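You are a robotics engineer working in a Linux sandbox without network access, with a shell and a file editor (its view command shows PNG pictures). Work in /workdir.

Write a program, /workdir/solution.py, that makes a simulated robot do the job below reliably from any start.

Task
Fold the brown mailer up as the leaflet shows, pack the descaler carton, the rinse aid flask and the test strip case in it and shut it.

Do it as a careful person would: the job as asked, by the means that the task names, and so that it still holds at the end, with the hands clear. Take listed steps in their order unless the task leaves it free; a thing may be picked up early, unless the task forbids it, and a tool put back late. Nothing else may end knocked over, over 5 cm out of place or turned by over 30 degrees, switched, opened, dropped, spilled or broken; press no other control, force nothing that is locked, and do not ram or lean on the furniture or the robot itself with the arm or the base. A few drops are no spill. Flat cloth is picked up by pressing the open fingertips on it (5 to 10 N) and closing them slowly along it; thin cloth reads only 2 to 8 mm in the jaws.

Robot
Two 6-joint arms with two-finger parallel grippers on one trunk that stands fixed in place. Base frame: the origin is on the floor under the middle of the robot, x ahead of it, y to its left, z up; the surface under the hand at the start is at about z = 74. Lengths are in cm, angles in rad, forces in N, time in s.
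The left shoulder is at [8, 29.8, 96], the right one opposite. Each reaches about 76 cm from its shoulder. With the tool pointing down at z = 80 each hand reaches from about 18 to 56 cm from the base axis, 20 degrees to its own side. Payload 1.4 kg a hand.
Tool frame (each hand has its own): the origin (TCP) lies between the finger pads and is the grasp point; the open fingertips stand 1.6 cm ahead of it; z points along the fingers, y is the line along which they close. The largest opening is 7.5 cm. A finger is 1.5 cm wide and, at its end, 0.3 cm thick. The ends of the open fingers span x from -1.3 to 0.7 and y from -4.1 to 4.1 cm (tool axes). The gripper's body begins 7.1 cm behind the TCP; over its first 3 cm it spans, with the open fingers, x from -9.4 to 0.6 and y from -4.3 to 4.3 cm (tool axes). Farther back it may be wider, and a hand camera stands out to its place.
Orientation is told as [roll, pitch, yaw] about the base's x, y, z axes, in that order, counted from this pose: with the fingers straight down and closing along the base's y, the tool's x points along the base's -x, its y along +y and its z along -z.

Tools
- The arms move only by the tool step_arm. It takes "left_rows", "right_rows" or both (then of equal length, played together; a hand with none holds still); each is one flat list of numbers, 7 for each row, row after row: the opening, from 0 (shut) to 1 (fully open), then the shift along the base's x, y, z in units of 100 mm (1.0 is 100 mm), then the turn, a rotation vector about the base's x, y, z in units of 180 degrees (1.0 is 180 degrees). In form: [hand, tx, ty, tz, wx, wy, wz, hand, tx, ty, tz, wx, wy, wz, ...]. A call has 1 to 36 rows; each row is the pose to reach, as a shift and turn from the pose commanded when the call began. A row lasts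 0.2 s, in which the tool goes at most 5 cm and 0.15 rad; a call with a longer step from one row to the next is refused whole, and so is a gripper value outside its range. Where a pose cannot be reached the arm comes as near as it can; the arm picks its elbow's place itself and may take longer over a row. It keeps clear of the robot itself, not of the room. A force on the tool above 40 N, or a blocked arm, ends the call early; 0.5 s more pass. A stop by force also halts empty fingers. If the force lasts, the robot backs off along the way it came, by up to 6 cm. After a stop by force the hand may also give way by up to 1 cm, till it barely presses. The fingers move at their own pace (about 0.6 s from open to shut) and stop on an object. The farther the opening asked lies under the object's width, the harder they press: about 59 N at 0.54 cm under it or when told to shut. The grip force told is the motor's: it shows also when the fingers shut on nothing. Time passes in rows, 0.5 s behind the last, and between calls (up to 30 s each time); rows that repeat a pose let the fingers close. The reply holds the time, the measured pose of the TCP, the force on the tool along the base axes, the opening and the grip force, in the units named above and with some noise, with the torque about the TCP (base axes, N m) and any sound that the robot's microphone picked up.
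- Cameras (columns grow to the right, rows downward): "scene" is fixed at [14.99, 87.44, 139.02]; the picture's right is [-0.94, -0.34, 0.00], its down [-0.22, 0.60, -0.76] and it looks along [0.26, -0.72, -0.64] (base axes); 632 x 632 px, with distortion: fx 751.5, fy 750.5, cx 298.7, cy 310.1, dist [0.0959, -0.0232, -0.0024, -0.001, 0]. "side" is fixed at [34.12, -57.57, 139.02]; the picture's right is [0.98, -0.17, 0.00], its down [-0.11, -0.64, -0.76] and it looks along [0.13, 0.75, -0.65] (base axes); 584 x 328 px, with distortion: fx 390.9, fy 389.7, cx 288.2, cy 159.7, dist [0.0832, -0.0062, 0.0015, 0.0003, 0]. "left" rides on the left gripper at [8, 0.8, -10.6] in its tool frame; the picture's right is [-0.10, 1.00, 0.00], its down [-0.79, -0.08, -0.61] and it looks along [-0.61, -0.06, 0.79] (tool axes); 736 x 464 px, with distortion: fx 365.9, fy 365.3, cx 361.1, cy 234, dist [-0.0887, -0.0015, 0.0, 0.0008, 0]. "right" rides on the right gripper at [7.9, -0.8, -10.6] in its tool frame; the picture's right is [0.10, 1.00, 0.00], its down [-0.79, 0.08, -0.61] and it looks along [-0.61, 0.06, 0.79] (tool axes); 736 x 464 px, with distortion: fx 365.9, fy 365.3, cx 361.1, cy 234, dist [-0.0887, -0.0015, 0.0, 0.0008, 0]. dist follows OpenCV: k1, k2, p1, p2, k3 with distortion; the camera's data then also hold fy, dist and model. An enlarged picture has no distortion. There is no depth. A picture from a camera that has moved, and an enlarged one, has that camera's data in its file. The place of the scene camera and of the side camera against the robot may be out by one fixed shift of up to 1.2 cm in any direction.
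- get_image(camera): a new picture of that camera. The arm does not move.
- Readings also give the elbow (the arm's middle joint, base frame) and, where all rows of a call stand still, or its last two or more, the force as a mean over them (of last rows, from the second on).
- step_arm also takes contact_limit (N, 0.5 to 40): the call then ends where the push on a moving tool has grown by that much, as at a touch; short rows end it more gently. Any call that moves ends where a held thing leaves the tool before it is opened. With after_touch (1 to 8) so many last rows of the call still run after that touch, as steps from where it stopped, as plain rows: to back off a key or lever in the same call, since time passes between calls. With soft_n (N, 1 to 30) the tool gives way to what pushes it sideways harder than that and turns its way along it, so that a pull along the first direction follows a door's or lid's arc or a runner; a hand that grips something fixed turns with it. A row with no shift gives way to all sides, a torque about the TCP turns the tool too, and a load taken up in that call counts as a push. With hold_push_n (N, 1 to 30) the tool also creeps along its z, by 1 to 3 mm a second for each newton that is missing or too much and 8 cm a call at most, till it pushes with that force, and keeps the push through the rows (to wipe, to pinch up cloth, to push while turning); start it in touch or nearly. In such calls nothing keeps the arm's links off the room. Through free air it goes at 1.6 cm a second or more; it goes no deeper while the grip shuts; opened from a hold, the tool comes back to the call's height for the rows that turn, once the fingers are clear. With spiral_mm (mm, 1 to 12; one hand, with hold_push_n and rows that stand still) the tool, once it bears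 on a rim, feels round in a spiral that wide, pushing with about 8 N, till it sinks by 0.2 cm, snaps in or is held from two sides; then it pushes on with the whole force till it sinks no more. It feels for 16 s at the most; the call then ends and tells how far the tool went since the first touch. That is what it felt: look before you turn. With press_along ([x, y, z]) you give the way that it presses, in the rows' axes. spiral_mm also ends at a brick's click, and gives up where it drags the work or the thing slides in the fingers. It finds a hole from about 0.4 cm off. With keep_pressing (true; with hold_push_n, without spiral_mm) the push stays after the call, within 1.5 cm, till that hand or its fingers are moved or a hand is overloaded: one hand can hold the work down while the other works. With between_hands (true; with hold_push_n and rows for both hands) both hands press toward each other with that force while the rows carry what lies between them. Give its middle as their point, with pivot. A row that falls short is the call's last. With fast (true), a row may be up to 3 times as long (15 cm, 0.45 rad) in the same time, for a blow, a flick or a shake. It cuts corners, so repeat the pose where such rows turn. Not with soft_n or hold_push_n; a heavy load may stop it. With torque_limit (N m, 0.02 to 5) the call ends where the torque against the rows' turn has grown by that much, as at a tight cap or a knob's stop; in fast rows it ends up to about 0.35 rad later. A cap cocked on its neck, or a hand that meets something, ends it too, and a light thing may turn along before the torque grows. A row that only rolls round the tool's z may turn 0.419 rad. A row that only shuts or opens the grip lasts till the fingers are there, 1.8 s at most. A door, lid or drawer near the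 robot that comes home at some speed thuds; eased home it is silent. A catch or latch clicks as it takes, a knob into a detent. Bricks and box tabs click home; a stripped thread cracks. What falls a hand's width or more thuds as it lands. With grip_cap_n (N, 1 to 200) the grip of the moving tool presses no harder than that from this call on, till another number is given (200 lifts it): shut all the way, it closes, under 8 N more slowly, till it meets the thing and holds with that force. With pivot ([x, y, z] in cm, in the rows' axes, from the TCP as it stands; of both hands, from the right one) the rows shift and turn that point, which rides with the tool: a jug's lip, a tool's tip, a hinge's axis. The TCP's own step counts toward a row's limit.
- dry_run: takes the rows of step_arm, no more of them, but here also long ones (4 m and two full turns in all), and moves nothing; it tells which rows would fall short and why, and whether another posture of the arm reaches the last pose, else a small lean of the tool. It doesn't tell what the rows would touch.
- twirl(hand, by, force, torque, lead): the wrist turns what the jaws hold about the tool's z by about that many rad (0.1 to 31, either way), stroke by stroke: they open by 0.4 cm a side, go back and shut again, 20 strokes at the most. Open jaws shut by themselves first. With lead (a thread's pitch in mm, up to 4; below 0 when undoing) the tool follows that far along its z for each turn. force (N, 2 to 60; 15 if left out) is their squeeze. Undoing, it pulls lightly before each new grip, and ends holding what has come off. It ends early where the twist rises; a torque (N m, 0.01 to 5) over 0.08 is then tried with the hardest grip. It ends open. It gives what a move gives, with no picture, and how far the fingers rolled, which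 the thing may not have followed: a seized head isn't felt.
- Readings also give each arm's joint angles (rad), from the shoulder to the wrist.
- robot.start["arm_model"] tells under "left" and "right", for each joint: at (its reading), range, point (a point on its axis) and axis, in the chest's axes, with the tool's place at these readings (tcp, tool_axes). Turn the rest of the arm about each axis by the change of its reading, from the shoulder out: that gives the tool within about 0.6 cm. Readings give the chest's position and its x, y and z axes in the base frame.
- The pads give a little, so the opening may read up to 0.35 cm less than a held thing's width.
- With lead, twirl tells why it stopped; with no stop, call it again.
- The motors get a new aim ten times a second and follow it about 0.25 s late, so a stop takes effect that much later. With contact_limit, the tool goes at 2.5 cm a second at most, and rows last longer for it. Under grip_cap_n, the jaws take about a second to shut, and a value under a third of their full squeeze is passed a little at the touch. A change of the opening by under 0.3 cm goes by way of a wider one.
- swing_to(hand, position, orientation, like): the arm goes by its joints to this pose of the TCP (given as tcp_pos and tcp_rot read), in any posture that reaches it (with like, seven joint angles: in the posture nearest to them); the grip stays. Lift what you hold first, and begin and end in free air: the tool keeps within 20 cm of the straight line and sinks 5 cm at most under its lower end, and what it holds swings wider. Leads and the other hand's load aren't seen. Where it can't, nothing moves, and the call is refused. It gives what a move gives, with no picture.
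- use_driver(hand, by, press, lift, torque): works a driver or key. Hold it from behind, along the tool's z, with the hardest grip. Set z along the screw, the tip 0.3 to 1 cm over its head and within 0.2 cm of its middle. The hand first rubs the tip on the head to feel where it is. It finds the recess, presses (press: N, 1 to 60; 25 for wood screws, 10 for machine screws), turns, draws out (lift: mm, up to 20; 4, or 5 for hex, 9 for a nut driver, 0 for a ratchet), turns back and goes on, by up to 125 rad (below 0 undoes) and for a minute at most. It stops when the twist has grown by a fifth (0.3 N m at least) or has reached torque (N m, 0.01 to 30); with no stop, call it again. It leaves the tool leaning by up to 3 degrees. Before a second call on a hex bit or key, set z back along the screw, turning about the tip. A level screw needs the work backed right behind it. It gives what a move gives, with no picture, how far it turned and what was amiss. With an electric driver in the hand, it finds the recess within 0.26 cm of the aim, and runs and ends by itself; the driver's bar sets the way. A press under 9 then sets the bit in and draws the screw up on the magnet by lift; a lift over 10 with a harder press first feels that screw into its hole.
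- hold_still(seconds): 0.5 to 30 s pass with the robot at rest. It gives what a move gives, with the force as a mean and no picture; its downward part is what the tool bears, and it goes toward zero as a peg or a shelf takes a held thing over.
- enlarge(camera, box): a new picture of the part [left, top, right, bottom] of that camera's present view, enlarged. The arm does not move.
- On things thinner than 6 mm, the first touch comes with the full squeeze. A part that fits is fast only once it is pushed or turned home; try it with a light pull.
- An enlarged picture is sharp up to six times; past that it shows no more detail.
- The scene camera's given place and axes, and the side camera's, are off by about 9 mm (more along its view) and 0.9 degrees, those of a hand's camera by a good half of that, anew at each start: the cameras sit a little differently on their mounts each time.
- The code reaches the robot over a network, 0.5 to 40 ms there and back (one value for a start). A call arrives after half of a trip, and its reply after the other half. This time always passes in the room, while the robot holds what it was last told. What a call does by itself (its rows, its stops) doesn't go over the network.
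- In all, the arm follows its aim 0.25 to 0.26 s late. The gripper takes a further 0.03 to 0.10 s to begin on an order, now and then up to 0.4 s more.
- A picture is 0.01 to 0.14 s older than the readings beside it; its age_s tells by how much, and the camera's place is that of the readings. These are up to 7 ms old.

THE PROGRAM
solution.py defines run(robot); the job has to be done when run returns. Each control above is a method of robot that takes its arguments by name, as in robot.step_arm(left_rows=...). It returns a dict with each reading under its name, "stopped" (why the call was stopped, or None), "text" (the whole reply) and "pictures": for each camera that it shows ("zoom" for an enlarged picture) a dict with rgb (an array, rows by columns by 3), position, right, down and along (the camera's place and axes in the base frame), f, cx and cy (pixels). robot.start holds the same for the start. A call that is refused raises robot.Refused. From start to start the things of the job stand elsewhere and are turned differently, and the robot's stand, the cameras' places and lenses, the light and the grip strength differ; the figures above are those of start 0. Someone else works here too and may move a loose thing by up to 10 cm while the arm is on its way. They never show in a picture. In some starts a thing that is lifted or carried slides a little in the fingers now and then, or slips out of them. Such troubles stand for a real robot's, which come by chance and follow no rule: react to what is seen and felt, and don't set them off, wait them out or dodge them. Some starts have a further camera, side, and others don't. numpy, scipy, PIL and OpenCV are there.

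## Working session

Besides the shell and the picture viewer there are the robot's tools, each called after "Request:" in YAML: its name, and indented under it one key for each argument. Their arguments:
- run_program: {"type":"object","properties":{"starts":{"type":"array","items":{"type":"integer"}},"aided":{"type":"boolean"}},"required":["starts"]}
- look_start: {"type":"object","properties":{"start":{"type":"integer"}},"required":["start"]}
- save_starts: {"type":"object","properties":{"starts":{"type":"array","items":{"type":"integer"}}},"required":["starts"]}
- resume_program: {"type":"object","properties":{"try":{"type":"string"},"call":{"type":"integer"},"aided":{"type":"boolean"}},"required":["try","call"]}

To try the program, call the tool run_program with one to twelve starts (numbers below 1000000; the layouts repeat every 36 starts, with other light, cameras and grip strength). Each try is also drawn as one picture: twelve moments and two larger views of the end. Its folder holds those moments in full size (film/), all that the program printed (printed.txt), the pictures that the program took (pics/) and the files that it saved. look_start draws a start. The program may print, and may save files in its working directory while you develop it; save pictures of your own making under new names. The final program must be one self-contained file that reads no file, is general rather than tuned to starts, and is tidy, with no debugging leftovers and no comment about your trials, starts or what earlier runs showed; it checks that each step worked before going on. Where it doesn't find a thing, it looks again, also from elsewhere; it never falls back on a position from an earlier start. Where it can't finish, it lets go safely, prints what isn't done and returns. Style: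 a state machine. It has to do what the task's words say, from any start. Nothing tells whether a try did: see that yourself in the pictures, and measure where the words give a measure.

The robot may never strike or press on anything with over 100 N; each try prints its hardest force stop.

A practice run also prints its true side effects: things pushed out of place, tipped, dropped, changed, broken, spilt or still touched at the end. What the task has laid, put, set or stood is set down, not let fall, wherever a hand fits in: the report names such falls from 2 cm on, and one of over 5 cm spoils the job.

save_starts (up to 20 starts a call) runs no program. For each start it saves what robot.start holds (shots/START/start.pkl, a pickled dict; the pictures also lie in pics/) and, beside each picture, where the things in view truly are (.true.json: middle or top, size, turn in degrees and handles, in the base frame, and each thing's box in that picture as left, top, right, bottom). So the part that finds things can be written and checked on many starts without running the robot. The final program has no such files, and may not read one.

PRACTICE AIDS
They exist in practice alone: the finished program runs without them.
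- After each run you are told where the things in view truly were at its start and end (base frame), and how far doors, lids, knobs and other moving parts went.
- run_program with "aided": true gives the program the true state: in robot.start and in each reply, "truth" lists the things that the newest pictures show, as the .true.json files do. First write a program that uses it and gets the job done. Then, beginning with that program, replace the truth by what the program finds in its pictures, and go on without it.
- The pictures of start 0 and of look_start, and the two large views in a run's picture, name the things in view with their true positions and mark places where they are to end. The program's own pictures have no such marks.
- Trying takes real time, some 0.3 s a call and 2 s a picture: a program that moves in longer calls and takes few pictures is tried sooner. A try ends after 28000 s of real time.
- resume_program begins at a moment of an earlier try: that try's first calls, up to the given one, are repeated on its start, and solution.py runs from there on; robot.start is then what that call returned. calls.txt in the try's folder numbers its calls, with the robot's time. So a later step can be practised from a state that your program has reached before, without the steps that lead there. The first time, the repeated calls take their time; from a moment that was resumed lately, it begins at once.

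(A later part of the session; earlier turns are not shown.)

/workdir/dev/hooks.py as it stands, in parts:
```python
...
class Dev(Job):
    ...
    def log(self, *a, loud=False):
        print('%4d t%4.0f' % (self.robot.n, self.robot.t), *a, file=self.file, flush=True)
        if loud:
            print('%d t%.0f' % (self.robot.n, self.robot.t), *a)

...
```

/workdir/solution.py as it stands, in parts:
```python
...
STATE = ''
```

View /workdir/runs/077_start5/film.png

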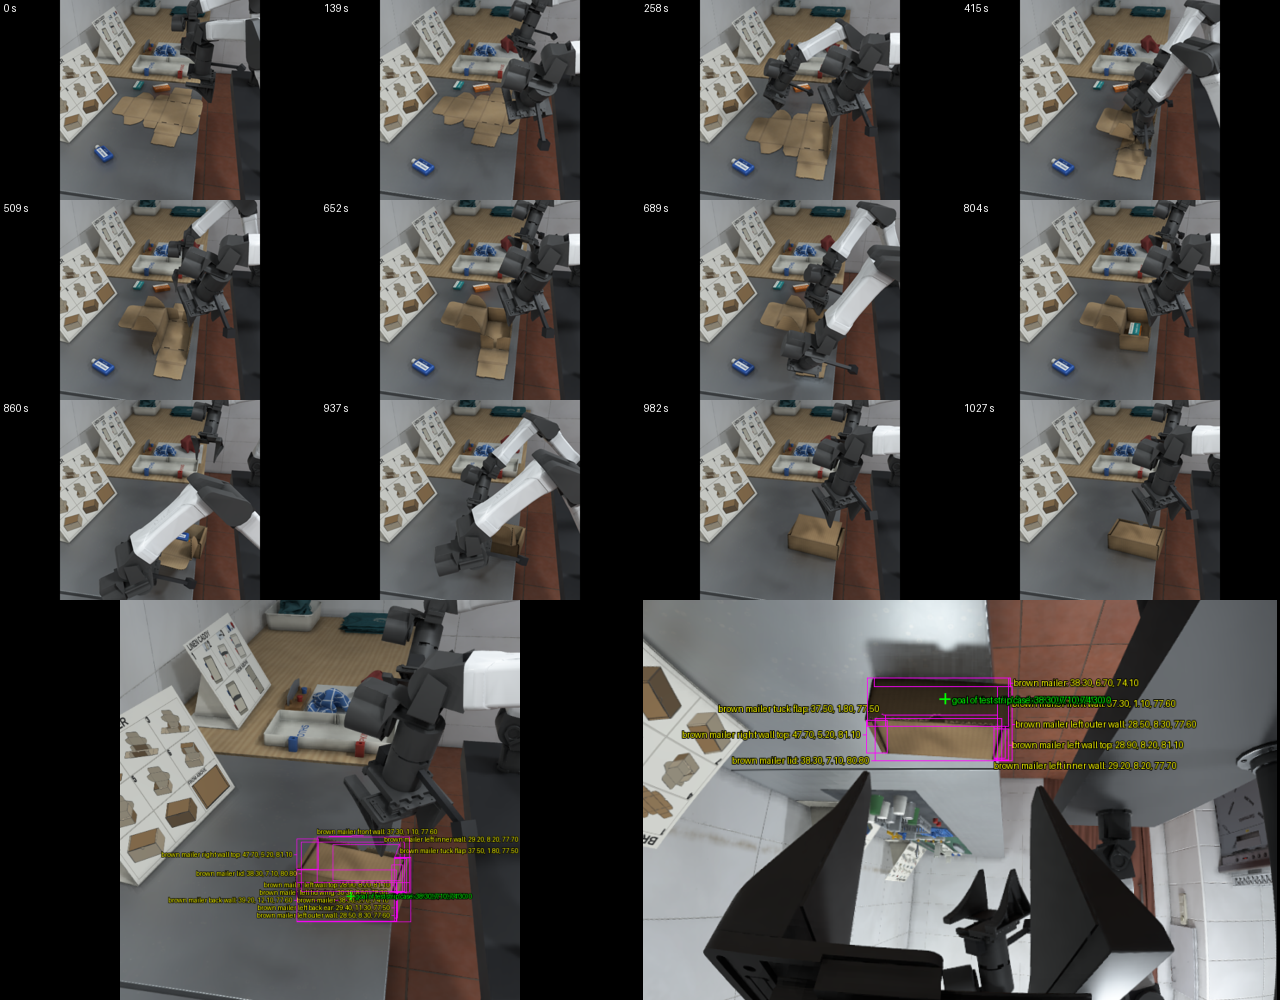

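```bash
cd /workdir; for s in 5 6 10 13 17; do echo == $s; n=$(grep -m1 "STATE tuck_in" runs/077_start$s/log.txt | awk '{print $1}'); dev/lg 077_start$s $((n-3)) 9999 "follow>" | grep -v "^[0-9]* t *[0-9]* *off (.*) *$" | head -${H:-200} | cut -c1-150 | grep -v "descend\|>hold\|back_off\|STATE insp\|STATE recov"; done | head -230
```

```text
== 5
589 t 884 look inspect:65 (38.6 5.9 -9) F86 B89 L-72 K62 lfe87 lbe89 lw103 lo90 lt77 li96 rfe85 rbe85 rw95 ro87 rt78 ri98 cpu 0.5
589 t 884 off (0.10 0.53 -1.4) K-3 lfe-3 lt-5 rfe-4 rbe-4 ro-3 rt-7 ri3
589 t 884 STATE tuck_in
593 t 887 look begin>approach:438 (38.5 5.8 -9) F85 B88 L-71 K62 lfe87 lbe89 lw103 lo88 lt77 li96 rfe84 rbe84 rw95 ro88 rt78 ri98 cpu 0.1
593 t 887 off (0.03 0.41 -1.2) K-3 lfe-3 lt-5 rfe-6 rbe-6 rt-7 ri3
597 t 892 hold>shut_on:438 r e[-0.2 -0.1 -0.1] F[1 -1 5] w0.89
602 t 897 look begin_at_lid>approach:439 (38.3 5.9 -8) F85 B88 L-72 K62 lfe87 lbe89 lw103 lo88 lt77 li96 rfe84 rbe84 rw95 ro87 rt78 ri98 cpu 0.1
602 t 897 off (-0.14 0.45 -0.1) K-3 lfe-3 lt-5 rfe-6 rbe-6 ro-3 rt-7 ri2
607 t 903 tuck_in>follow:442 l e[0.2 -0.1 0 ] F[3 3 -0] w5.64 | L-60 K73
608 t 905 tuck_in>follow:442 l e[0.2 0 0.2] F[2 4 -0] w6.13 | L-48 K89
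609 t 906 tuck_in>follow:442 l e[0.2 0 0.4] F[1 2 2] w6.26 | L-37 K104
610 t 908 tuck_in>follow:442 l e[-0.1 -0.1 0.3] F[2 1 1] w5.84 | L-30 K114
611 t 910 tuck_in:445 l e[-0.1 0 -0.2] F[-1 0 2] w3.94 | L-19
611 t 910 SETBACK
618 t 923 look inspect:65 (38.5 5.8 -10) F86 B87 L-49 K66 lfe86 lbe89 lw103 lo90 lt77 li96 rfe84 rbe84 rw95 ro86 rt78 ri98 cpu 0.5
618 t 923 off (0.20 0.50 -1.4) lfe-3 lt-5 rfe-6 rbe-6 ro-3 rt-7 ri4
618 t 923 STATE tuck_in
622 t 926 look begin>approach:438 (38.3 5.7 -10) F84 B87 L-48 K66 lfe86 lbe89 lw103 lo89 lt77 li96 rfe84 rbe84 rw94 ro87 rt78 ri98 cpu 0.1
622 t 926 off (0.03 0.40 -1.4) L3 lfe-3 lt-6 rfe-5 rbe-5 rt-7 ri3
627 t 932 hold>shut_on:438 r e[0 -0.1 0 ] F[2 0 3] w0.88 | case[38.2, 7.0, 76.9] y171 t0 carton[38.3, 6.8, 75.2] y171 t0 flask[38.9, 7.0, 78.7] y-7 t0
632 t 937 look begin_at_lid>approach:439 (37.9 5.9 -9) F84 B86 L-49 K67 lfe86 lbe89 lw103 lo89 lt77 li96 rfe84 rbe84 rw94 ro88 rt78 ri98 cpu 0.1
632 t 937 off (-0.20 0.45 -0.2) lfe-3 lt-6 rfe-5 rbe-5 rt-7 ri3
635 t 941 tuck_in>follow:442 l e[0.2 -0.2 0 ] F[2 2 -0] w6.56 | L-44 K76
636 t 942 tuck_in>follow:442 l e[0.2 0 0.3] F[1 2 -0] w7.16 | L-36 K92
637 t 943 tuck_in>follow:442 l e[0.2 -0.2 0.3] F[1 1 4] w7.16 | L-31 K103
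638 t 944 tuck_in>follow:442 l e[-0.1 0 0.5] F[2 1 2] w6.42 | L-27 K115
639 t 946 tuck_in:445 l e[-0.1 -0.1 -0.3] F[1 1 2] w4.48 | L-21
640 t 948 tuck_in>let_go:448 r e[-0.2 0.2 0.8] F[4 3 -1] w2.95 | L-18
642 t 952 tuck_in>follow:450 l e[-0.1 0.3 -0.9] F[0 0 2] w3.48 | L1
643 t 954 tuck_in>follow:450 l e[0 0.2 -0.7] F[-2 0 3] w2.66 | L18 K112
643 t 954 SETBACK
648 t 958 look inspect:65 (38.3 6.0 -10) F85 B88 L-9 K69 lfe86 lbe88 lw103 lo91 lt76 li96 rfe84 rbe84 rw94 ro86 rt78 ri98 cpu 0.6
648 t 958 off (0.20 0.59 -1.3) lfe-3 lt-6 rfe-5 rbe-5 rw-3 ro-3 rt-7 ri4
648 t 958 STATE tuck_in
652 t 963 look begin_at_lid>approach:439 (37.9 5.8 -10) F85 B87 L-8 K72 lfe86 lbe88 lw103 lo91 lt76 li96 rfe84 rbe84 rw94 ro87 rt78 ri98 cpu 0.1
652 t 963 off (-0.15 0.37 -1.1) K3 lfe-3 lt-6 rfe-5 rbe-5 rw-3 ro-3 rt-7 ri4
654 t 965 tuck_in>follow:442 l e[0 0 -0.1] F[3 1 1] w7.49 | L0 K75
655 t 966 tuck_in>follow:442 l e[0.1 -0.2 0.3] F[-1 -1 -1] w7.49 | L10 K86
656 t 967 tuck_in>follow:442 l e[0 0 0.1] F[0 0 1] w7.49 | L16 K94
657 t 968 tuck_in>follow:442 l e[0 -0.2 0.1] F[-1 -1 2] w7.01 | K111
658 t 970 tuck_in:445 l e[-0.1 0.1 -0.1] F[0 -1 2] w4.72 | L20 K115 mailer[38.2, 6.3, 74.5] y-9 t4 case[38.2, 7.2, 77.2] y171 t4 carton[38.3, 6.9, 75.
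659 t 971 tuck_in>follow:450 l e[-0.1 0.4 -0.6] F[-3 -1 6] w4.07 | L27 mailer[38.2, 6.2, 74.1] y-9 t0 case[38.2, 7.0, 76.9] y171 t0 carton[38.3, 6.8, 
660 t 973 tuck_in>follow:450 l e[-0.1 0.2 -0.3] F[-2 -1 3] w3.84 | L40
661 t 974 tuck_in>follow:450 l e[0 0.1 -0.4] F[-3 0 2] w3.67 | L53
662 t 976 tuck_in>follow:450 l e[0 0.5 -0.6] F[-2 1 2] w2.87 | L71 K99 mailer[38.2, 6.5, 74.1] y-9 t0
662 t 976 SETBACK
667 t 982 look inspect:65 (38.3 6.4 -10) F86 B87 L73 K103 lfe86 lbe88 lw103 lo91 lt76 li96 rfe84 rbe84 rw94 ro86 rt78 ri98 cpu 0.6
667 t 982 off (0.09 0.54 -1.3) K5 lfe-4 lt-6 rfe-5 rbe-5 rw-3 ro-3 rt-7 ri4
667 t 982 STATE press_lid
671 t 985 look begin_at_lid>approach:472 (38.3 6.1 -11) F87 B88 L72 K101 lfe86 lbe88 lw103 lo91 lt76 li96 rfe84 rbe84 rw94 ro86 rt78 ri98 cpu 0.1
671 t 985 off (0.16 0.21 -1.8) K3 lfe-4 lt-6 rfe-5 rbe-5 rw-3 ro-3 rt-7 ri4
674 t 990 press_lid>press_home:473 l e[0.3 -0.1 0.3] F[-1 0 11] w7.47 | L94 K85
675 t 991 press_lid>press_home:473 l e[0.1 0 0.3] F[3 -2 12] w7.47
676 t1021 wait 30
677 t1024 press_home>let_go:473 l e[-0.3 0 0.3] F[-1 0 -2] w7.47
681 t1027 look inspect:65 (38.3 6.4 -10) F88 B88 L95 K80 lfe85 lbe88 lw103 lo90 lt77 li96 rfe84 rbe84 rw94 ro86 rt79 ri98 cpu 0.5
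681 t1027 off (0.05 0.53 -1.4) F3 K-5 lfe-4 lt-6 rfe-5 rbe-5 rw-3 ro-3 rt-7 ri4
681 t1027 END surve@0 shift.raf@53 ! shift.raf@67 pry.f@89 pry.f@115 pry.f@139 fold.f@162 carry@217 pry.rw@240 fold.rw@261 pry.lw@308 fold.lw@331 cran
== 6
686 t1040 look inspect:65 (39.8 5.2 -9) F87 B84 L-72 K67 lfe83 lbe88 lw100 lo89 lt79 li97 rfe89 rbe86 rw97 ro90 rt75 ri97 cpu 0.5
686 t1040 off (0.40 -0.29 1.4) lfe-6 lt-4 rbe-4 rt-8
686 t1040 STATE tuck_in
690 t1043 look begin>approach:438 (39.7 5.5 -8) F85 B83 L-70 K67 lfe83 lbe88 lw101 lo91 lt79 li97 rfe86 rbe85 rw97 ro90 rt75 ri97 cpu 0.1
690 t1043 off (0.30 -0.09 2.0) lfe-6 lt-3 rfe-3 rbe-4 rt-8
696 t1050 hold>shut_on:438 r e[0 -0.1 0 ] F[-1 -1 1] w0.89
701 t1055 look begin_at_lid>approach:439 (39.6 5.6 -7) F85 B83 L-71 K67 lfe83 lbe88 lw101 lo91 lt79 li97 rfe86 rbe85 rw97 ro90 rt75 ri97 cpu 0.1
701 t1055 off (0.17 0.03 2.1) lfe-6 lt-3 rfe-3 rbe-4 rt-8
705 t1061 tuck_in>follow:442 l e[0.1 0 0 ] F[3 3 -0] w5.82 | L-58 K78
706 t1063 tuck_in>follow:442 l e[0.1 0 0.2] F[3 3 -0] w6.05 | L-45 K93
707 t1064 tuck_in>follow:442 l e[0.2 -0.2 0.3] F[3 3 1] w6.21 | L-34 K105
708 t1066 tuck_in>follow:442 l e[0.2 -0.1 0.2] F[2 2 2] w5.87 | L-26 K115
709 t1068 tuck_in:445 l e[0.1 0 0.2] F[-1 2 1] w5.64 | L-25
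710 t1070 tuck_in>let_go:448 r e[-0.2 0.1 0.6] F[4 2 -0] w3.01
712 t1074 tuck_in>follow:450 l e[-0.1 0.5 -0.1] F[-1 0 -1] w5.49 | L-9 mailer[39.6, 4.1, 74.1] y-12 t0 case[39.5, 4.5, 76.9] y168 t0 carton[39.6, 4.5,
713 t1076 tuck_in>follow:450 l e[0 0.3 -0.2] F[-2 0 1] w5.32 | L6
714 t1078 tuck_in>follow:450 l e[0.1 0.3 -0.2] F[-3 1 3] w4.97 | L25
715 t1080 tuck_in>follow:450 l e[0.3 0.2 -0.1] F[-3 1 1] w4.82 | L43 mailer[39.7, 4.4, 74.1] y-11 t0 case[39.6, 4.8, 76.9] y168 t0 carton[39.7, 4.8, 7
716 t1081 tuck_in>follow:450 l e[0.1 0 -0.3] F[-4 3 1] w4.43 | L60 mailer[40.0, 4.6, 74.1] y-11 t0 case[39.9, 5.0, 76.9] y169 t0 carton[40.0, 4.9, 75.
717 t1083 tuck_in>follow:450 l e[0 0.1 -0.1] F[-2 3 1] w4.13 | L79 mailer[40.4, 4.6, 74.1] y-11 t0 case[40.3, 4.9, 76.9] y169 t0 carton[40.4, 4.9, 75.
718 t1084 tuck_in>follow:455 l e[0.4 0 0.4] F[3 -3 2] w4.55 | F83 L82 K91 mailer[40.4, 5.0, 74.1] y-12 t0 case[40.3, 5.3, 76.9] y167 t0 carton[40.3, 5
719 t1086 tuck_in>follow:455 l e[0.3 -0.1 0.4] F[3 -3 2] w4.54 | L84
720 t1086 tuck_in>follow:455 l e[0.3 -0.4 0.2] F[3 -2 3] w5.08
721 t1089 tuck_in>press_home:456 l e[0.5 -1 0.3] F[1 0 16] w7.50 | L98 K81
722 t1089 tuck_in>press_home:456 l e[0 -0.2 0.3] F[1 -2 13] w7.48
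723 t1102 wait 12
724 t1104 press_home>let_go:456 l e[-0.4 -0.3 0 ] F[0 0 -1] w7.49
728 t1108 look inspect:65 (40.6 5.7 -10) F84 B85 L97 K86 lfe82 lbe87 lw101 lo89 lt79 li97 rfe86 rbe85 rw97 ro90 rt75 ri97 cpu 0.4
728 t1108 off (0.43 -0.05 1.8) K5 lfe-7 lt-3 rfe-3 rbe-4 rt-8
728 t1108 END surve@0 shift.dc@58 ! shift.dc@72 ! shift.dc@80 shift.tsc@116 pry.f@146 pry.f@173 fold.f@198 carry@262 ! carry@279 pry.rw@303 fold.rw@32
== 10
686 t1038 look inspect:65 (37.8 5.5 -9) F87 B90 L-74 K65 lfe86 lbe84 lw104 lo91 lt79 li96 rfe84 rbe89 rw90 ro90 rt73 ri96 cpu 0.5
686 t1038 off (0.01 0.02 1.7) lfe-3 lbe-5 lt-3 rfe-5 rt-10
686 t1038 STATE tuck_in
690 t1041 look begin>approach:438 (38.3 5.4 -8) F85 B89 L-73 K65 lfe86 lbe84 lw103 lo91 lt78 li96 rfe87 rbe87 rw91 ro90 rt73 ri96 cpu 0.1
690 t1041 off (0.45 0.04 2.5) lfe-3 lbe-5 lt-4 rfe-3 rt-10
694 t1046 hold>shut_on:438 r e[0 0 0.1] F[-1 -2 1] w0.87
699 t1051 look begin_at_lid>approach:439 (38.0 5.6 -7) F85 B89 L-73 K66 lfe86 lbe84 lw103 lo91 lt78 li96 rfe87 rbe87 rw91 ro91 rt73 ri96 cpu 0.1
699 t1051 off (0.13 0.23 3.0) lfe-3 lbe-5 lt-4 rfe-3 rt-10
703 t1057 tuck_in>follow:442 l e[0.1 -0.1 0.1] F[1 3 -0] w6.15 | L-60 K77
704 t1059 tuck_in>follow:442 l e[0.2 0 0.1] F[2 3 1] w6.14 | L-47 K91
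705 t1060 tuck_in>follow:442 l e[0 -0.1 0.2] F[2 2 0] w6.26 | L-37 K106
706 t1061 tuck_in>follow:442 l e[0 0 0.1] F[3 2 2] w5.80 | L-29 K114
707 t1063 tuck_in:445 l e[0 0 0.1] F[1 1 2] w5.61
708 t1066 tuck_in>let_go:448 r e[-0.4 0.1 0.6] F[4 2 -1] w2.97
710 t1070 tuck_in>follow:450 l e[-0.1 0.3 -0.1] F[1 0 1] w4.97 | L-10 mailer[37.7, 3.9, 74.1] y-11 t0 case[37.9, 4.1, 75.1] y168 t0 carton[37.7, 4.2, 
711 t1071 tuck_in>follow:450 l e[0 0.2 -0.1] F[-3 1 2] w4.95 | L6
712 t1072 tuck_in>follow:450 l e[0 0 -0.1] F[-3 1 2] w4.85 | L22
713 t1074 tuck_in>follow:450 l e[0.1 0 -0.1] F[-3 2 1] w4.62 | L40 mailer[37.8, 4.1, 74.1] y-10 t0 case[38.0, 4.3, 75.1] y169 t0 carton[37.7, 4.5, 76.
714 t1076 tuck_in>follow:450 l e[0.1 0 -0.3] F[-2 3 0] w4.49 | L56
715 t1078 tuck_in>follow:450 l e[-0.1 0.2 -0.4] F[-1 0 2] w4.18 | L73 mailer[38.1, 4.0, 74.1] y-11 t0 case[38.3, 4.2, 75.1] y169 t0 carton[38.0, 4.3, 
716 t1079 tuck_in>follow:455 l e[0.1 0 0.6] F[3 -4 2] w4.55 | F83 L78 K96
717 t1080 tuck_in>follow:455 l e[0.2 -0.2 0.6] F[2 -2 1] w4.54
718 t1081 tuck_in>follow:455 l e[0.5 -0.5 0.4] F[1 -1 2] w5.24 | L80 mailer[38.1, 4.3, 74.1] y-11 t0
719 t1083 tuck_in>press_home:456 l e[0.8 -1.1 0.4] F[0 2 12] w7.51 | L92 K87
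720 t1084 tuck_in>press_home:456 l e[-0.1 -0.2 0.2] F[0 -2 12] w7.51
721 t1097 wait 12
722 t1099 press_home>let_go:456 l e[-0.5 -0.1 0 ] F[1 0 -2] w7.51
726 t1102 look inspect:65 (38.4 5.5 -10) F84 B91 L92 K82 lfe84 lbe84 lw103 lo91 lt78 li96 rfe87 rbe87 rw91 ro89 rt73 ri96 cpu 0.4
726 t1102 off (0.13 0.18 1.4) K-5 lfe-5 lbe-6 lt-4 rfe-3 rt-10
726 t1102 END surve@0 shift.dc@58 shift.tsc@85 shift.raf@113 ! find.raf@123 shift.raf@132 pry.lw@158 fold.lw@181 carry@238 pry.rw@258 fold.rw@282 fold
== 13
668 t1006 look inspect:65 (38.8 5.9 -10) F86 B87 L-69 K64 lfe86 lbe88 lw100 lo89 lt77 li97 rfe85 rbe86 rw97 ro90 rt78 ri99 cpu 0.5
668 t1006 off (0.02 0.17 2.5) lfe-3 lt-6 rfe-4 rbe-3 rt-6 ri3
668 t1006 STATE tuck_in
672 t1009 look begin>approach:438 (38.5 5.9 -9) F85 B86 L-67 K63 lfe87 lbe88 lw101 lo89 lt77 li97 rfe85 rbe86 rw96 ro88 rt78 ri99 cpu 0.1
672 t1009 off (-0.27 0.05 2.8) lfe-3 lt-6 rfe-4 rbe-4 rt-6 ri3
678 t1016 hold>shut_on:438 r e[0 0 0.2] F[-1 -1 -0] w0.87 | flask[37.8, 5.6, 78.8] y168 t0
683 t1021 look begin_at_lid>approach:439 (38.1 6.1 -8) F85 B86 L-68 K63 lfe87 lbe88 lw101 lo89 lt77 li97 rfe85 rbe86 rw96 ro88 rt78 ri99 cpu 0.1
683 t1021 off (-0.42 0.23 3.9) lfe-3 lt-6 rfe-4 rbe-4 rt-6 ri2
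686 t1025 tuck_in>follow:442 l e[0 -0.3 0.1] F[2 3 -0] w5.78 | L-57 K73
687 t1027 tuck_in>follow:442 l e[0.2 0 0.3] F[2 3 -0] w6.14 | L-44 K90
688 t1029 tuck_in>follow:442 l e[0.1 -0.1 0.3] F[1 3 1] w6.27 | L-33 K104
689 t1030 tuck_in>follow:442 l e[0 -0.1 0.1] F[2 2 2] w5.73 | L-28 K115
690 t1032 tuck_in:445 l e[0 0 0.1] F[1 2 2] w5.38 | L-24
691 t1034 tuck_in>let_go:448 r e[-0.1 0.1 0.5] F[3 2 -0] w2.96
693 t1039 tuck_in>follow:450 l e[0 0.3 -0.3] F[0 0 1] w4.72 | L-8 mailer[38.5, 4.2, 74.1] y-13 t0 case[38.6, 4.7, 75.1] y168 t0 carton[38.1, 5.1, 76.8
694 t1040 tuck_in>follow:450 l e[0.1 0.2 -0.3] F[-1 0 3] w4.34 | L8
695 t1042 tuck_in>follow:450 l e[0.1 0.2 -0.2] F[-4 2 2] w4.03 | L26
696 t1043 tuck_in>follow:450 l e[0.2 0.1 -0.2] F[-3 1 2] w3.81 | L43
697 t1045 tuck_in>follow:450 l e[0.2 0.2 -0.3] F[-2 1 2] w3.40 | L61 mailer[38.6, 4.4, 74.1] y-12 t0 carton[38.2, 5.3, 76.8] y168 t0
698 t1047 tuck_in>follow:450 l e[-0.2 0.7 0 ] F[-2 3 -0] w2.44 | L85 K93 mailer[39.2, 4.8, 74.1] y-12 t0 case[39.3, 5.2, 75.1] y169 t0 carton[38.8, 5.
698 t1047 SETBACK
702 t1048 look inspect:65 (39.3 6.1 -10) F85 B87 L87 K92 lfe86 lbe88 lw101 lo89 lt77 li97 rfe85 rbe86 rw96 ro90 rt78 ri99 cpu 0.4
702 t1048 off (0.05 0.27 2.3) lfe-3 lt-6 rfe-4 rbe-4 rt-6 ri3
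702 t1048 STATE press_lid
706 t1052 look begin_at_lid>approach:472 (39.5 6.1 -9) F86 B87 L85 K92 lfe86 lbe88 lw101 lo89 lt77 li97 rfe85 rbe86 rw96 ro91 rt78 ri99 cpu 0.1
706 t1052 off (0.31 0.36 2.9) lfe-3 lt-6 rfe-4 rbe-4 rt-6 ri3
711 t1058 press_lid>press_home:473 l e[0.4 -0.2 0.4] F[0 -1 12] w7.50 | L95 K84
712 t1059 press_lid>press_home:473 l e[0 0 0.3] F[0 -2 12] w7.50
713 t1090 wait 30
714 t1092 press_home>let_go:473 l e[-0.5 0 0.1] F[1 0 -2] w7.50
718 t1095 look inspect:65 (39.2 6.2 -9) F88 B88 L95 K79 lfe85 lbe87 lw101 lo89 lt77 li97 rfe85 rbe86 rw96 ro90 rt78 ri99 cpu 0.5
718 t1095 off (-0.00 0.39 2.8) K-6 lfe-5 lbe-3 lt-6 rfe-4 rbe-4 rt-6 ri4
718 t1095 END surve@0 shift.dc@58 shift.raf@88 shift.tsc@115 pry.rw@136 fold.rw@165 carry@218 pry.lw@241 fold.lw@261 crank@312 crank@366 carry@422 pry
== 17
685 t1017 look inspect:65 (38.2 5.2 -11) F86 B88 L-72 K63 lfe88 lbe88 lw103 lo90 lt76 li96 rfe85 rbe85 rw97 ro89 rt83 ri98 cpu 0.6
685 t1017 off (0.08 -0.38 0.7) lt-5 li-3 rfe-5 rbe-5
685 t1017 STATE tuck_in
689 t1021 look begin>approach:438 (38.0 5.5 -11) F85 B87 L-70 K63 lfe88 lbe88 lw103 lo90 lt76 li96 rfe85 rbe85 rw96 ro87 rt83 ri98 cpu 0.1
689 t1021 off (-0.22 -0.16 1.1) lt-5 li-3 rfe-5 rbe-5
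691 t1024 hold>shut_on:438 r e[-0.1 -0.1 -0.1] F[-4 -3 1] w0.88 | L-72 case[38.5, 5.8, 75.1] y-15 t0 carton[39.0, 6.0, 76.8] y168 t0
696 t1029 look begin_at_lid>approach:439 (38.1 5.7 -11) F85 B86 L-71 K63 lfe88 lbe88 lw103 lo90 lt76 li96 rfe85 rbe85 rw96 ro87 rt83 ri98 cpu 0.1
696 t1029 off (-0.26 -0.13 1.5) lt-5 li-3 rfe-5 rbe-5
700 t1034 tuck_in>follow:442 l e[0.2 -0.1 0 ] F[2 3 -0] w5.67 | L-60 K76
701 t1035 tuck_in>follow:442 l e[0.1 0 0.2] F[2 4 0] w6.07 | L-48 K91
702 t1037 tuck_in>follow:442 l e[0 0 0.3] F[3 2 0] w6.19 | L-36 K106
703 t1038 tuck_in>follow:442 l e[0 -0.2 0 ] F[2 2 2] w5.69 | L-30 K115
704 t1040 tuck_in:445 l e[0 -0.1 -0.1] F[0 1 2] w4.85 | L-23
705 t1043 tuck_in>let_go:448 r e[-0.1 0 0.6] F[2 2 -0] w2.97
707 t1047 tuck_in>follow:450 l e[-0.1 0.3 -0.5] F[-1 1 2] w4.17 | L-6 mailer[38.5, 4.8, 74.1] y-13 t0 case[38.5, 5.5, 75.1] y-16 t0 carton[38.9, 5.7, 
708 t1048 tuck_in>follow:450 l e[0 0.2 -0.2] F[0 0 2] w4.11 | L9
709 t1049 tuck_in>follow:450 l e[-0.1 0.5 -0.4] F[-3 0 3] w2.99 | L30
709 t1049 SETBACK
714 t1054 look inspect:65 (38.4 6.2 -12) F85 B86 L14 K66 lfe87 lbe88 lw103 lo89 lt76 li96 rfe85 rbe85 rw98 ro90 rt83 ri98 cpu 0.5
714 t1054 off (0.16 -0.30 0.3) L4 K-3 lt-5 rfe-5 rbe-5
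714 t1054 STATE tuck_in
718 t1058 look begin_at_lid>approach:439 (38.2 6.3 -12) F85 B86 L14 K66 lfe87 lbe88 lw103 lo89 lt76 li96 rfe85 rbe85 rw98 ro90 rt83 ri98 cpu 0.1
718 t1058 off (-0.03 -0.28 0.3) L4 lt-5 rfe-5 rbe-5
720 t1061 tuck_in>follow:442 l e[-0.1 -0.1 -0.2] F[0 1 2] w7.51 | L13 K76
721 t1062 tuck_in>follow:442 l e[-0.2 -0.1 0 ] F[0 -1 2] w7.51 | L16 K89
722 t1062 tuck_in>follow:442 l e[-0.1 -0.2 0.1] F[0 -2 3] w7.51 | K97
723 t1064 tuck_in>follow:442 l e[0 -0.4 0.4] F[0 -2 3] w6.38 | L19 K114 mailer[38.5, 6.2, 74.5] y-12 t4 case[38.5, 6.8, 75.4] y-16 t4 carton[39.0, 7.2
724 t1065 tuck_in:445 l e[0.4 -0.8 0.7] F[-2 0 4] w5.05 | L23 mailer[38.6, 8.4, 74.1] y-14 t0 case[38.7, 9.0, 75.1] y-18 t0 carton[39.2, 9.2, 76.8] y1
725 t1067 tuck_in>follow:450 l e[0.4 -0.8 0.4] F[-3 0 3] w4.35 | L34
726 t1068 tuck_in>follow:450 l e[0.5 -0.4 0.2] F[-3 2 4] w4.25 | L50
727 t1069 tuck_in>follow:450 l e[0.6 -0.3 0.4] F[-3 2 2] w4.24 | L64
728 t1071 tuck_in>follow:450 l e[0.5 -0.1 0.2] F[-5 3 3] w4.01 | L75
729 t1073 tuck_in>follow:450 l e[0.2 0.2 0.1] F[-5 4 2] w3.73 | L85 mailer[39.1, 8.4, 74.1] y-13 t0 case[39.1, 9.0, 75.1] y-17 t0 carton[39.6, 9.2, 76
730 t1074 tuck_in>follow:455 l e[-0.1 0.4 1.4] F[3 -1 2] w4.06 | F82 K92 mailer[39.3, 8.5, 74.1] y-14 t0
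731 t1076 tuck_in>follow:455 l e[0.2 0 1.3] F[3 -2 0] w4.06
732 t1077 tuck_in>follow:455 l e[0.3 -0.4 0.7] F[4 -2 -0] w4.75
733 t1079 tuck_in>press_home:456 l e[0.6 -0.9 0.4] F[-1 1 12] w7.47 | L94 K85
734 t1080 tuck_in>press_home:456 l e[0 -0.2 0.3] F[2 -2 12] w7.46
735 t1092 wait 12
736 t1094 press_home>let_go:456 l e[-0.3 -0.4 0.5] F[0 0 -1] w7.46
740 t1097 look inspect:65 (39.0 9.0 -13) F84 B89 L94 K78 lfe87 lbe87 lw103 lo90 lt76 li96 rfe84 rbe85 rw98 ro89 rt83 ri98 cpu 0.5
740 t1097 off (-0.09 -0.07 1.2) K-7 lbe-3 lt-5 rfe-5 rbe-5
740 t1097 END surve@0 shift.raf@57 shift.dc@83 shift.tsc@107 pry.rw@132 ! fold.rw@156 carry@208 pry.f@235 ! pry.f@257 fold.f@280 carry@345 pry.lw@365 
```

```bash
cd /workdir; show(){ echo "== $1"; awk -v a=$2 -v b=$3 '{t=$0; sub(/^ *[0-9]+ t */,"",t); t=t+0} t>=a && t<=b' runs/077_start$1/log.txt | grep -v "reach>\|>reach\|>park" | sed 's/  */ /g; s/\. / /g; s/\.\]/]/g; s/\[ /[/g; s/-0 /0 /g; s/ | $//; s/^ //' | cut -c1-190; }; show 5 89 162 | grep -v "STATE insp"; show 10 458 518| grep -v "STATE insp"; grep offsets runs/077_start*/log.txt | cut -c1-220
```

```text
== 5
62 t 89 look inspect:65 (42.1 -17.2 -95) cpu 0.1
62 t 89 off (-0.14 0.27 -1.4)
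62 t 89 STATE pry front
66 t 96 look begin>approach:207 (41.7 -17.3 -95) cpu 0.1
66 t 96 off (0.02 -0.14 -1.4)
67 t 97 begin>descend:207 r e[-0.2 0.2 0.1] F[0 0 2] w7.51
70 t 100 settle r e[0 -0.1 0 ] F[-1 -2 1] w7.51
71 t 102 pry:209 r e[-0.4 1.2 0.3] F[1 -2 23] w7.50
72 t 104 pry:211 r e[-0.5 0.7 0.4] F[1 -5 27] w6.08
73 t 108 pry:212 r e[-0.4 0.3 0.5] F[1 -3 18] w5.77
74 t 110 pry>let_go:213 r e[0 -0.2 0 ] F[-1 3 1] w7.47
78 t 115 look inspect:65 (41.9 -17.2 -96) cpu 0.2
78 t 115 off (-0.13 0.05 -1.5)
78 t 115 STATE pry front
82 t 122 look begin>approach:207 (41.7 -17.3 -96) cpu 0.1
82 t 122 off (0.04 -0.19 -1.5)
83 t 124 begin>descend:207 r e[0 0.2 0.1] F[0 1 2] w7.47
84 t 125 settle r e[0.1 -0.1 0.1] F[-1 1 -1] w7.47
85 t 127 pry:209 r e[-0.4 1.2 0.3] F[0 0 21] w7.46
86 t 129 pry:211 r e[-0.4 0.7 0.3] F[0 -5 26] w6.05
87 t 132 pry:212 r e[-0.3 0.3 0.5] F[0 -3 17] w5.68
88 t 135 pry>let_go:213 r e[0 0 0.1] F[0 2 0] w7.51
92 t 139 look inspect:65 (41.7 -17.2 -96) cpu 0.2
92 t 139 off (-0.11 0.00 -1.6)
92 t 139 STATE pry front
96 t 146 look begin>approach:207 (41.5 -17.4 -96) cpu 0.1
96 t 146 off (0.10 -0.21 -1.6)
97 t 148 begin>descend:207 r e[-0.1 0 -0.1] F[-2 0 1] w7.51
97 t 148 settle r e[-0.1 0 -0.1] F[-2 0 1] w7.51
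98 t 150 pry:209 r e[-0.4 1.1 0.3] F[0 -2 22] w7.50
99 t 152 pry:211 r e[-0.5 0.6 0.4] F[-1 -3 22] w6.05 | mailer[41.8, -16.5, 74.2] y-95 t0
100 t 156 pry:212 r e[-0.4 0.2 0.2] F[1 -4 21] w6.02 | F28
101 t 158 pry>let_go:213 r e[0 -0.2 0.1] F[0 2 -0] w7.49 | F8
105 t 162 look inspect:65 (41.8 -17.2 -96) F6 cpu 0.2
105 t 162 off (-0.06 0.13 -0.7)
105 t 162 STATE fold front
== 10
319 t 458 look inspect:65 (38.8 1.3 -90) B71 L-74 lbe-13 lw106 rbe-12 rw92 cpu 0.2
319 t 458 off (-0.31 0.37 1.9) lw3 rw3
319 t 458 STATE pry front
323 t 462 look begin>approach:207 (38.7 0.8 -90) B71 L-74 lbe-13 lw106 rbe-14 rw92 cpu 0.1
323 t 462 off (0.20 0.25 2.3) lw3 rbe-3 rw3
324 t 464 begin>descend:207 l e[0.2 0 0 ] F[1 1 1] w7.52
326 t 465 settle l e[0.1 0.1 0.1] F[2 2 -1] w7.52
327 t 468 pry:209 l e[0.6 0.8 0.2] F[-2 1 25] w7.51
328 t 469 ** stopped in row 5 (left hand): the force on the tool passed its limit at 40 N (the readings are from after the stop)
330 t 471 pry:211 l e[0 -0.1 -0.1] F[0 0 1] w6.59
330 t 471 SETBACK
330 t 471 STATE recover
331 t 474 recover>back_off:47 l e[-0.2 -0.1 0.2] F[1 -1 -2] w7.48
335 t 477 look inspect:65 (38.9 1.3 -90) B70 L-74 lbe-13 lw105 rbe-12 rw90 cpu 1.6
335 t 477 off (-0.28 0.39 2.0)
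335 t 477 STATE pry front
339 t 482 look begin>approach:207 (39.0 1.4 -90) B69 L-74 lbe-12 lw105 rbe-12 rw90 cpu 0.1
339 t 482 off (-0.43 0.46 1.9)
340 t 484 begin>descend:207 r e[-0.5 0.3 0.3] F[0 1 2] w7.43
341 t 484 settle r e[0.1 0 0 ] F[1 -1 0] w7.43
342 t 487 pry:209 r e[-0.5 0.6 0.2] F[2 1 25] w7.44
343 t 488 ** stopped in row 4 (right hand): the force on the tool passed its limit at 40 N (the readings are from after the stop)
345 t 490 pry:211 r e[0 0 -0] F[0 0 -0] w6.56
345 t 490 SETBACK
345 t 490 STATE recover
346 t 494 recover>back_off:47 r e[0.5 -0.4 0.2] F[0 0 -2] w7.48 | L-75
350 t 496 look inspect:65 (38.8 1.3 -90) B69 L-74 lbe-12 lw105 rbe-12 rw89 cpu 1.6
350 t 496 off (-0.30 0.36 2.0)
350 t 496 STATE pry front
354 t 501 look begin>approach:207 (38.8 1.3 -90) B68 L-74 lbe-12 lw105 rbe-12 rw89 cpu 0.1
354 t 501 off (-0.36 0.33 2.4)
355 t 503 begin>descend:207 r e[-0.2 0 0.1] F[-1 0 1] w7.48
358 t 506 settle r e[-0.1 0 0 ] F[0 1 -2] w7.48
359 t 508 pry:209 r e[-1.1 0.9 0.5] F[6 1 27] w7.45
360 t 509 pry:211 r e[-0.9 0.9 0.5] F[5 -1 25] w6.17
361 t 513 pry:212 r e[-0.7 0.2 0 ] F[4 -2 22] w6.13 | F37
362 t 516 pry>let_go:213 r e[0 0.3 0.2] F[-1 3 1] w7.50 | F12
366 t 518 look inspect:65 (38.6 1.4 -90) F10 B69 L-75 lbe-12 lw105 rbe-11 rw89 cpu 0.3
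366 t 518 off (-0.30 0.37 1.5)
366 t 518 STATE fold front
runs/077_start10/log.txt:  33 t  58   offsets [-1.53 -0.13  0.09  1.75  2.25  0.33] [ 0.85 -0.2  -0.12 -2.41 -1.38  0.61] mounts [-0.06  0.49  0.36 -0.21 -0.28 -0.5 ] [ 0.32  0.19  0.3  -0.32 -0.02  0.15]
runs/077_start13/log.txt:  33 t  58   offsets [-2.07  0.27  0.21  2.21 -0.04 -3.67] [ 1.58 -0.1   0.03 -2.08 -0.12  0.16] mounts [-0.02  0.17 -0.23  0.19  0.19 -0.34] [-0.44 -0.02  0.45  0.37 -0.31 -0.41]
runs/077_start14/log.txt:  33 t  55   offsets [ 2.01 -0.17 -0.02 -0.9  -0.32 -2.41] [-3.59  0.14  0.77  5.56 -1.69  0.51] mounts [-0.19 -0.42 -0.08 -0.1  -0.06 -0.44] [-0.41  0.51  0.38 -0.29 -0.39 -0.12]
runs/077_start17/log.txt:  33 t  57   offsets [-0.45 -0.02  0.07  1.16  1.23  2.53] [ 0.49 -0.1   0.51 -0.41 -0.18 -2.45] mounts [ 0.13  0.02  0.52 -0.46  0.14  0.02] [-0.05 -0.1   0.69 -0.16 -0.02  0.36]
runs/077_start5/log.txt:  33 t  53   offsets [ 1.19 -0.33  0.35 -1.94  0.05 -1.49] [-1.62  0.55 -0.57  1.81 -0.37 -0.93] mounts [ 0.23 -0.47 -1.01 -0.04  0.04  0.17] [ 0.4   0.12  0.53  0.46 -0.19  0.02]
runs/077_start6/log.txt:  33 t  58   offsets [-0.85  0.5  -0.71  1.79  1.07 -1.94] [ 0.23 -0.03  0.27 -1.09 -0.73  1.26] mounts [ 0.11 -0.09 -0.56  0.14 -0.38 -0.16] [ 0.15 -0.42  0.33  0.01 -0.14 -0.08]
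```

```bash
cd /workdir; cat > dev/show <<'E'
#!/bin/bash
# show RUN t0 t1 [grep-v]
echo "== $1"; awk -v a=$2 -v b=$3 '{t=$0; sub(/^ *[0-9]+ t */,"",t); t=t+0} t>=a && t<=b' /workdir/runs/$1/log.txt | grep -v "reach>\|>reach\|>park\|STATE insp\|STATE recov\|>descend${4:+\|$4}" | sed 's/  */ /g; s/\. / /g; s/\.\]/]/g; s/\[ /[/g; s/-0 /0 /g; s/ | $//; s/^ //; s/ (the readings are from after the stop)//; s/ cpu [0-9.]*//' | cut -c1-${W:-170}
E
chmod +x dev/show; for s in 5 6 10 13 14 17; do awk -v s=$s '/STATE/{st=$0; sub(/.*STATE /,"",st); if(st~/^pry/) printf "\n%s %s: ", s, st} st~/^pry/ && /pry:2|pry>let_go|\*\*/{l=$0; sub(/^.*(pry:2[0-9]+|let_go:[0-9]+)/,"",l); if($0~/\*\*/) l=" STOP"; printf "%s;", l}' runs/077_start$s/log.txt; done | sed 's/  */ /g; s/\. / /g; s/\.\]/]/g; s/\[ /[/g; s/-0 /0 /g; s/| ;/;/g; s/mailer\[[^]]*\] y[-0-9]* t0/M/g' | grep -v ": $" | cut -c1-220
```

```text
5 pry front: r e[-0.4 1.2 0.3] F[1 -2 23] w7.50 ; r e[-0.5 0.7 0.4] F[1 -5 27] w6.08 ; r e[-0.4 0.3 0.5] F[1 -3 18] w5.77 ; r e[0 -0.2 0 ] F[-1 3 1] w7.47 ;
5 pry front: r e[-0.4 1.2 0.3] F[0 0 21] w7.46 ; r e[-0.4 0.7 0.3] F[0 -5 26] w6.05 ; r e[-0.3 0.3 0.5] F[0 -3 17] w5.68 ; r e[0 0 0.1] F[0 2 0] w7.51 ;
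5 pry front: r e[-0.4 1.1 0.3] F[0 -2 22] w7.50 ; r e[-0.5 0.6 0.4] F[-1 -3 22] w6.05 | M; r e[-0.4 0.2 0.2] F[1 -4 21] w6.02 | F28; r e[0 -0.2 0.1] F[0 2 -0] w7.49 | F8;
5 pry right wing: r e[-0.4 1 0.9] F[1 -2 23] w7.20 ; r e[-0.6 0.8 0.8] F[2 -4 23] w6.41 ; r e[-0.4 0.7 0.7] F[3 -5 20] w5.65 | rw30; r e[-0.1 0 0.7] F[-3 5 -1] w7.47 | rw10;
5 pry left wing: l e[0.6 0.8 0.6] F[1 -3 25] w7.20 ; l e[0.7 0.7 0.4] F[-1 -6 24] w6.20 | M; l e[0.5 0.5 0.3] F[0 -3 22] w5.66 | lw30; l e[0.2 -0.1 0.5] F[3 5 -0] w7.44 | lw10;
5 pry right inner: r e[-0.1 0.4 0.4] F[-2 -1 23] w7.51 ; r e[-0.3 0.4 0.4] F[1 -3 20] w6.55 | M; r e[0.1 0.5 0.4] F[3 -3 20] w6.36 | ri36; r e[0.1 -0.1 0.2] F[-3 3 -0] w7.47 | ri14;
5 pry left inner: l e[0.4 0.5 0.3] F[2 0 24] w7.47 ; l e[0.4 0.4 0.2] F[-1 -2 23] w6.30 | M; l e[0.1 0.4 0.2] F[-2 -4 22] w6.31 | li37; l e[0.1 -0.2 -0.1] F[2 3 -1] w7.48 | li12;
6 pry front: l e[-0.5 0.6 0.2] F[1 0 24] w7.49 ; l e[-0.5 0.6 0.2] F[1 -1 24] w6.11 | M; l e[-0.6 0.3 0.1] F[1 -3 22] w6.11 | F28; l e[0 -0.3 0 ] F[0 3 -0] w7.52 | F7;
6 pry front: l e[-0.4 0.6 0.2] F[1 2 24] w7.51 | F6 mailer[32.9, 20.9, 74.3] y-132 t2; l e[-0.4 0.6 0.2] F[1 0 24] w6.24 | mailer[32.5, 21.2, 74.5] y-132 t4; l e[-0.5 0.3 0.1] F[1 -4 21] w6.23 | F28 M; l e[0.1 -0.3 0.2] 
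6 pry right wing: r e[-0.6 1 0.5] F[-1 -3 25] w7.18 ; r e[-0.6 0.8 0.5] F[2 -5 25] w6.22 ; STOP; r e[-0.4 0.6 0.6] F[2 -5 20] w5.27 | rw10; r e[-0.2 0.1 0.6] F[-3 3 0] w7.48 ;
6 pry left wing: l e[0.5 0.7 0.5] F[2 -3 22] w7.15 ; l e[0.6 0.7 0.5] F[-2 -4 22] w6.26 ; l e[0.3 0.7 0.5] F[-3 -5 20] w5.63 | lw39; l e[0.3 -0.3 0.3] F[3 4 0] w7.51 | lw16;
6 pry right inner: r e[-0.4 0.6 0.4] F[-1 1 24] w7.48 ; r e[-0.3 0.5 0.3] F[0 -1 23] w6.34 | M; r e[0 0.4 0.3] F[3 -3 21] w6.29 | ri37; r e[-0.4 0 0.2] F[-1 2 1] w7.47 | ri11;
6 pry left inner: l e[0.5 0.5 0.3] F[1 -1 24] w7.49 ; l e[0.4 0.5 0.3] F[-2 -1 23] w6.25 | M; l e[-0.1 0.5 0.3] F[-2 -3 21] w6.26 | li37; l e[0.2 -0.2 0.1] F[2 4 0] w7.48 | li12;
10 pry left wing: l e[0.3 0.3 0.3] F[1 -1 23] w7.19 ; l e[0.3 0.3 0.3] F[-2 -3 24] w6.14 | M; l e[0.1 0.2 0.3] F[-2 -2 20] w5.63 | lw38; l e[0.2 -0.1 -0.1] F[3 3 0] w7.51 | lw12 M;
10 pry right wing: r e[-0.6 0.8 0.5] F[-2 -3 24] w7.19 ; r e[-0.7 0.6 0.4] F[1 -6 26] w6.36 | M; r e[-0.4 0.5 0.5] F[0 -2 21] w5.27 | rw10; r e[-0.6 -0.1 0 ] F[-3 3 1] w7.48 | rw12 M;
10 pry front: l e[0.6 0.8 0.2] F[-2 1 25] w7.51 ; STOP; l e[0 -0.1 -0.1] F[0 0 1] w6.59 ;
10 pry front: r e[-0.5 0.6 0.2] F[2 1 25] w7.44 ; STOP; r e[0 0 -0] F[0 0 -0] w6.56 ;
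10 pry front: r e[-1.1 0.9 0.5] F[6 1 27] w7.45 ; r e[-0.9 0.9 0.5] F[5 -1 25] w6.17 ; r e[-0.7 0.2 0 ] F[4 -2 22] w6.13 | F37; r e[0 0.3 0.2] F[-1 3 1] w7.50 | F12;
10 pry right inner: r e[-0.3 0.3 0.3] F[0 -1 24] w7.47 ; r e[-0.3 0.3 0.3] F[2 -2 24] w6.37 ; r e[0 0.3 0.3] F[1 -3 23] w6.31 | ri37; r e[0 -0.6 0 ] F[-2 2 -0] w7.50 | ri11;
10 pry left inner: l e[0.2 0.4 0.2] F[1 -4 24] w7.49 ; l e[0.3 0.3 0.2] F[0 -2 22] w6.36 | M; l e[0 0.3 0.2] F[-1 -3 22] w6.30 | li36; l e[0.1 -0.1 0 ] F[1 4 0] w7.51 | li12;
13 pry right wing: r e[-0.8 0.7 0.5] F[-1 -3 26] w7.17 ; r e[-0.6 0.5 0.4] F[4 -4 25] w6.17 ; STOP; r e[-0.5 0.3 0.5] F[1 -3 19] w5.27 | rw10; r e[-0.4 -0.2 0.4] F[-3 2 0] w7.44 ;
13 pry left wing: l e[0.5 0.7 0.8] F[0 -3 23] w7.22 ; l e[0.4 0.6 0.7] F[-2 -4 21] w6.17 ; l e[0.2 0.4 0.7] F[-1 -2 21] w5.63 | lw39; l e[0.4 -0.1 0.3] F[2 4 -0] w7.50 | lw16;
13 pry front: l e[0.4 0.8 0.3] F[-2 2 23] w7.48 ; l e[0.3 0.7 0.2] F[-3 -1 23] w6.49 | M; l e[0.4 0.1 0.2] F[-4 -3 22] w6.48 | F37; l e[0.1 0.3 0.3] F[3 3 0] w7.49 | F12;
13 pry right inner: r e[-0.3 0.5 0.2] F[-2 0 22] w7.50 ; r e[-0.3 0.5 0.2] F[2 -1 21] w6.47 | M; r e[0 0.5 0.2] F[1 -2 21] w6.32 | ri37; r e[0 -0.4 -0.3] F[-2 2 0] w7.49 | ri13;
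13 pry left inner: l e[0.3 0.6 0.5] F[1 -1 24] w7.47 ; l e[0.3 0.6 0.4] F[-1 -3 22] w6.34 | M; l e[-0.1 0.6 0.3] F[-1 -4 20] w6.28 | li37; l e[0.2 0.1 0.2] F[2 2 -0] w7.50 | li11;
14 pry right wing: l e[0 -0.3 0.2] F[1 2 23] w7.17 ; l e[-0.2 -0.3 0.2] F[3 0 22] w6.44 ; l e[-0.3 -0.2 0.2] F[2 3 20] w5.57 | rw39; l e[0.3 0.2 0.4] F[-2 -1 -0] w7.49 | rw13 M;
17 pry right wing: l e[0 -0.1 0.3] F[-2 0 20] w7.21 ; l e[-0.2 -0.1 0.2] F[0 -2 21] w6.55 ; STOP; l e[-0.1 0 -0.1] F[-1 1 3] w5.85 | rw12;
17 pry front: l e[0.2 0.1 0.3] F[-1 -1 22] w7.50 ; STOP; l e[0 0 -0.1] F[0 0 1] w6.72 ;
17 pry front: l e[0.5 0.2 0.3] F[-2 -1 24] w7.50 ; l e[0.5 0.1 0.4] F[-2 -2 23] w6.74 ; l e[0.5 -0.1 0.2] F[-3 -1 23] w6.51 | F38; l e[0 0.3 0 ] F[3 1 -0] w7.48 | F13;
17 pry left wing: l e[0.3 0.7 0.7] F[2 -2 22] w7.22 ; l e[0.4 0.5 0.5] F[0 -5 24] w6.50 ; l e[0.5 0.3 0.6] F[-2 -5 21] w5.41 | lw10; l e[0.1 -0.1 0.4] F[2 5 -1] w7.50 ;
17 pry right inner: r e[-0.3 0.4 0.4] F[0 0 21] w7.48 ; r e[-0.3 0.4 0.4] F[1 -1 20] w6.28 | M; r e[0.1 0.4 0.4] F[2 -4 21] w6.24 | ri37; r e[0 -0.4 0 ] F[-1 3 -1] w7.48 | ri11;
17 pry left inner: l e[0.3 0.4 0.3] F[1 0 23] w7.48 ; STOP; l e[-0.1 0 -0.1] F[-1 0 1] w6.52 ;
17 pry left inner: l e[0.2 0 0.3] F[0 1 22] w7.50 ; l e[0.2 0 0.3] F[-2 -2 22] w6.32 | M; l e[0 0 0.2] F[-1 -2 21] w6.27 | li29; l e[0.1 0 0.2] F[1 2 0] w7.48 | li8;
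17 pry left inner: l e[0.4 0.4 0.3] F[1 -1 22] w7.48 | lt-4 li5; l e[0.3 0.4 0.3] F[-1 0 22] w6.26 ; l e[0 0.3 0.2] F[-1 -2 21] w6.22 | lt0 li29; l e[0.1 -0.3 0.1] F[2 3 -0] w7.51 | li9;
```

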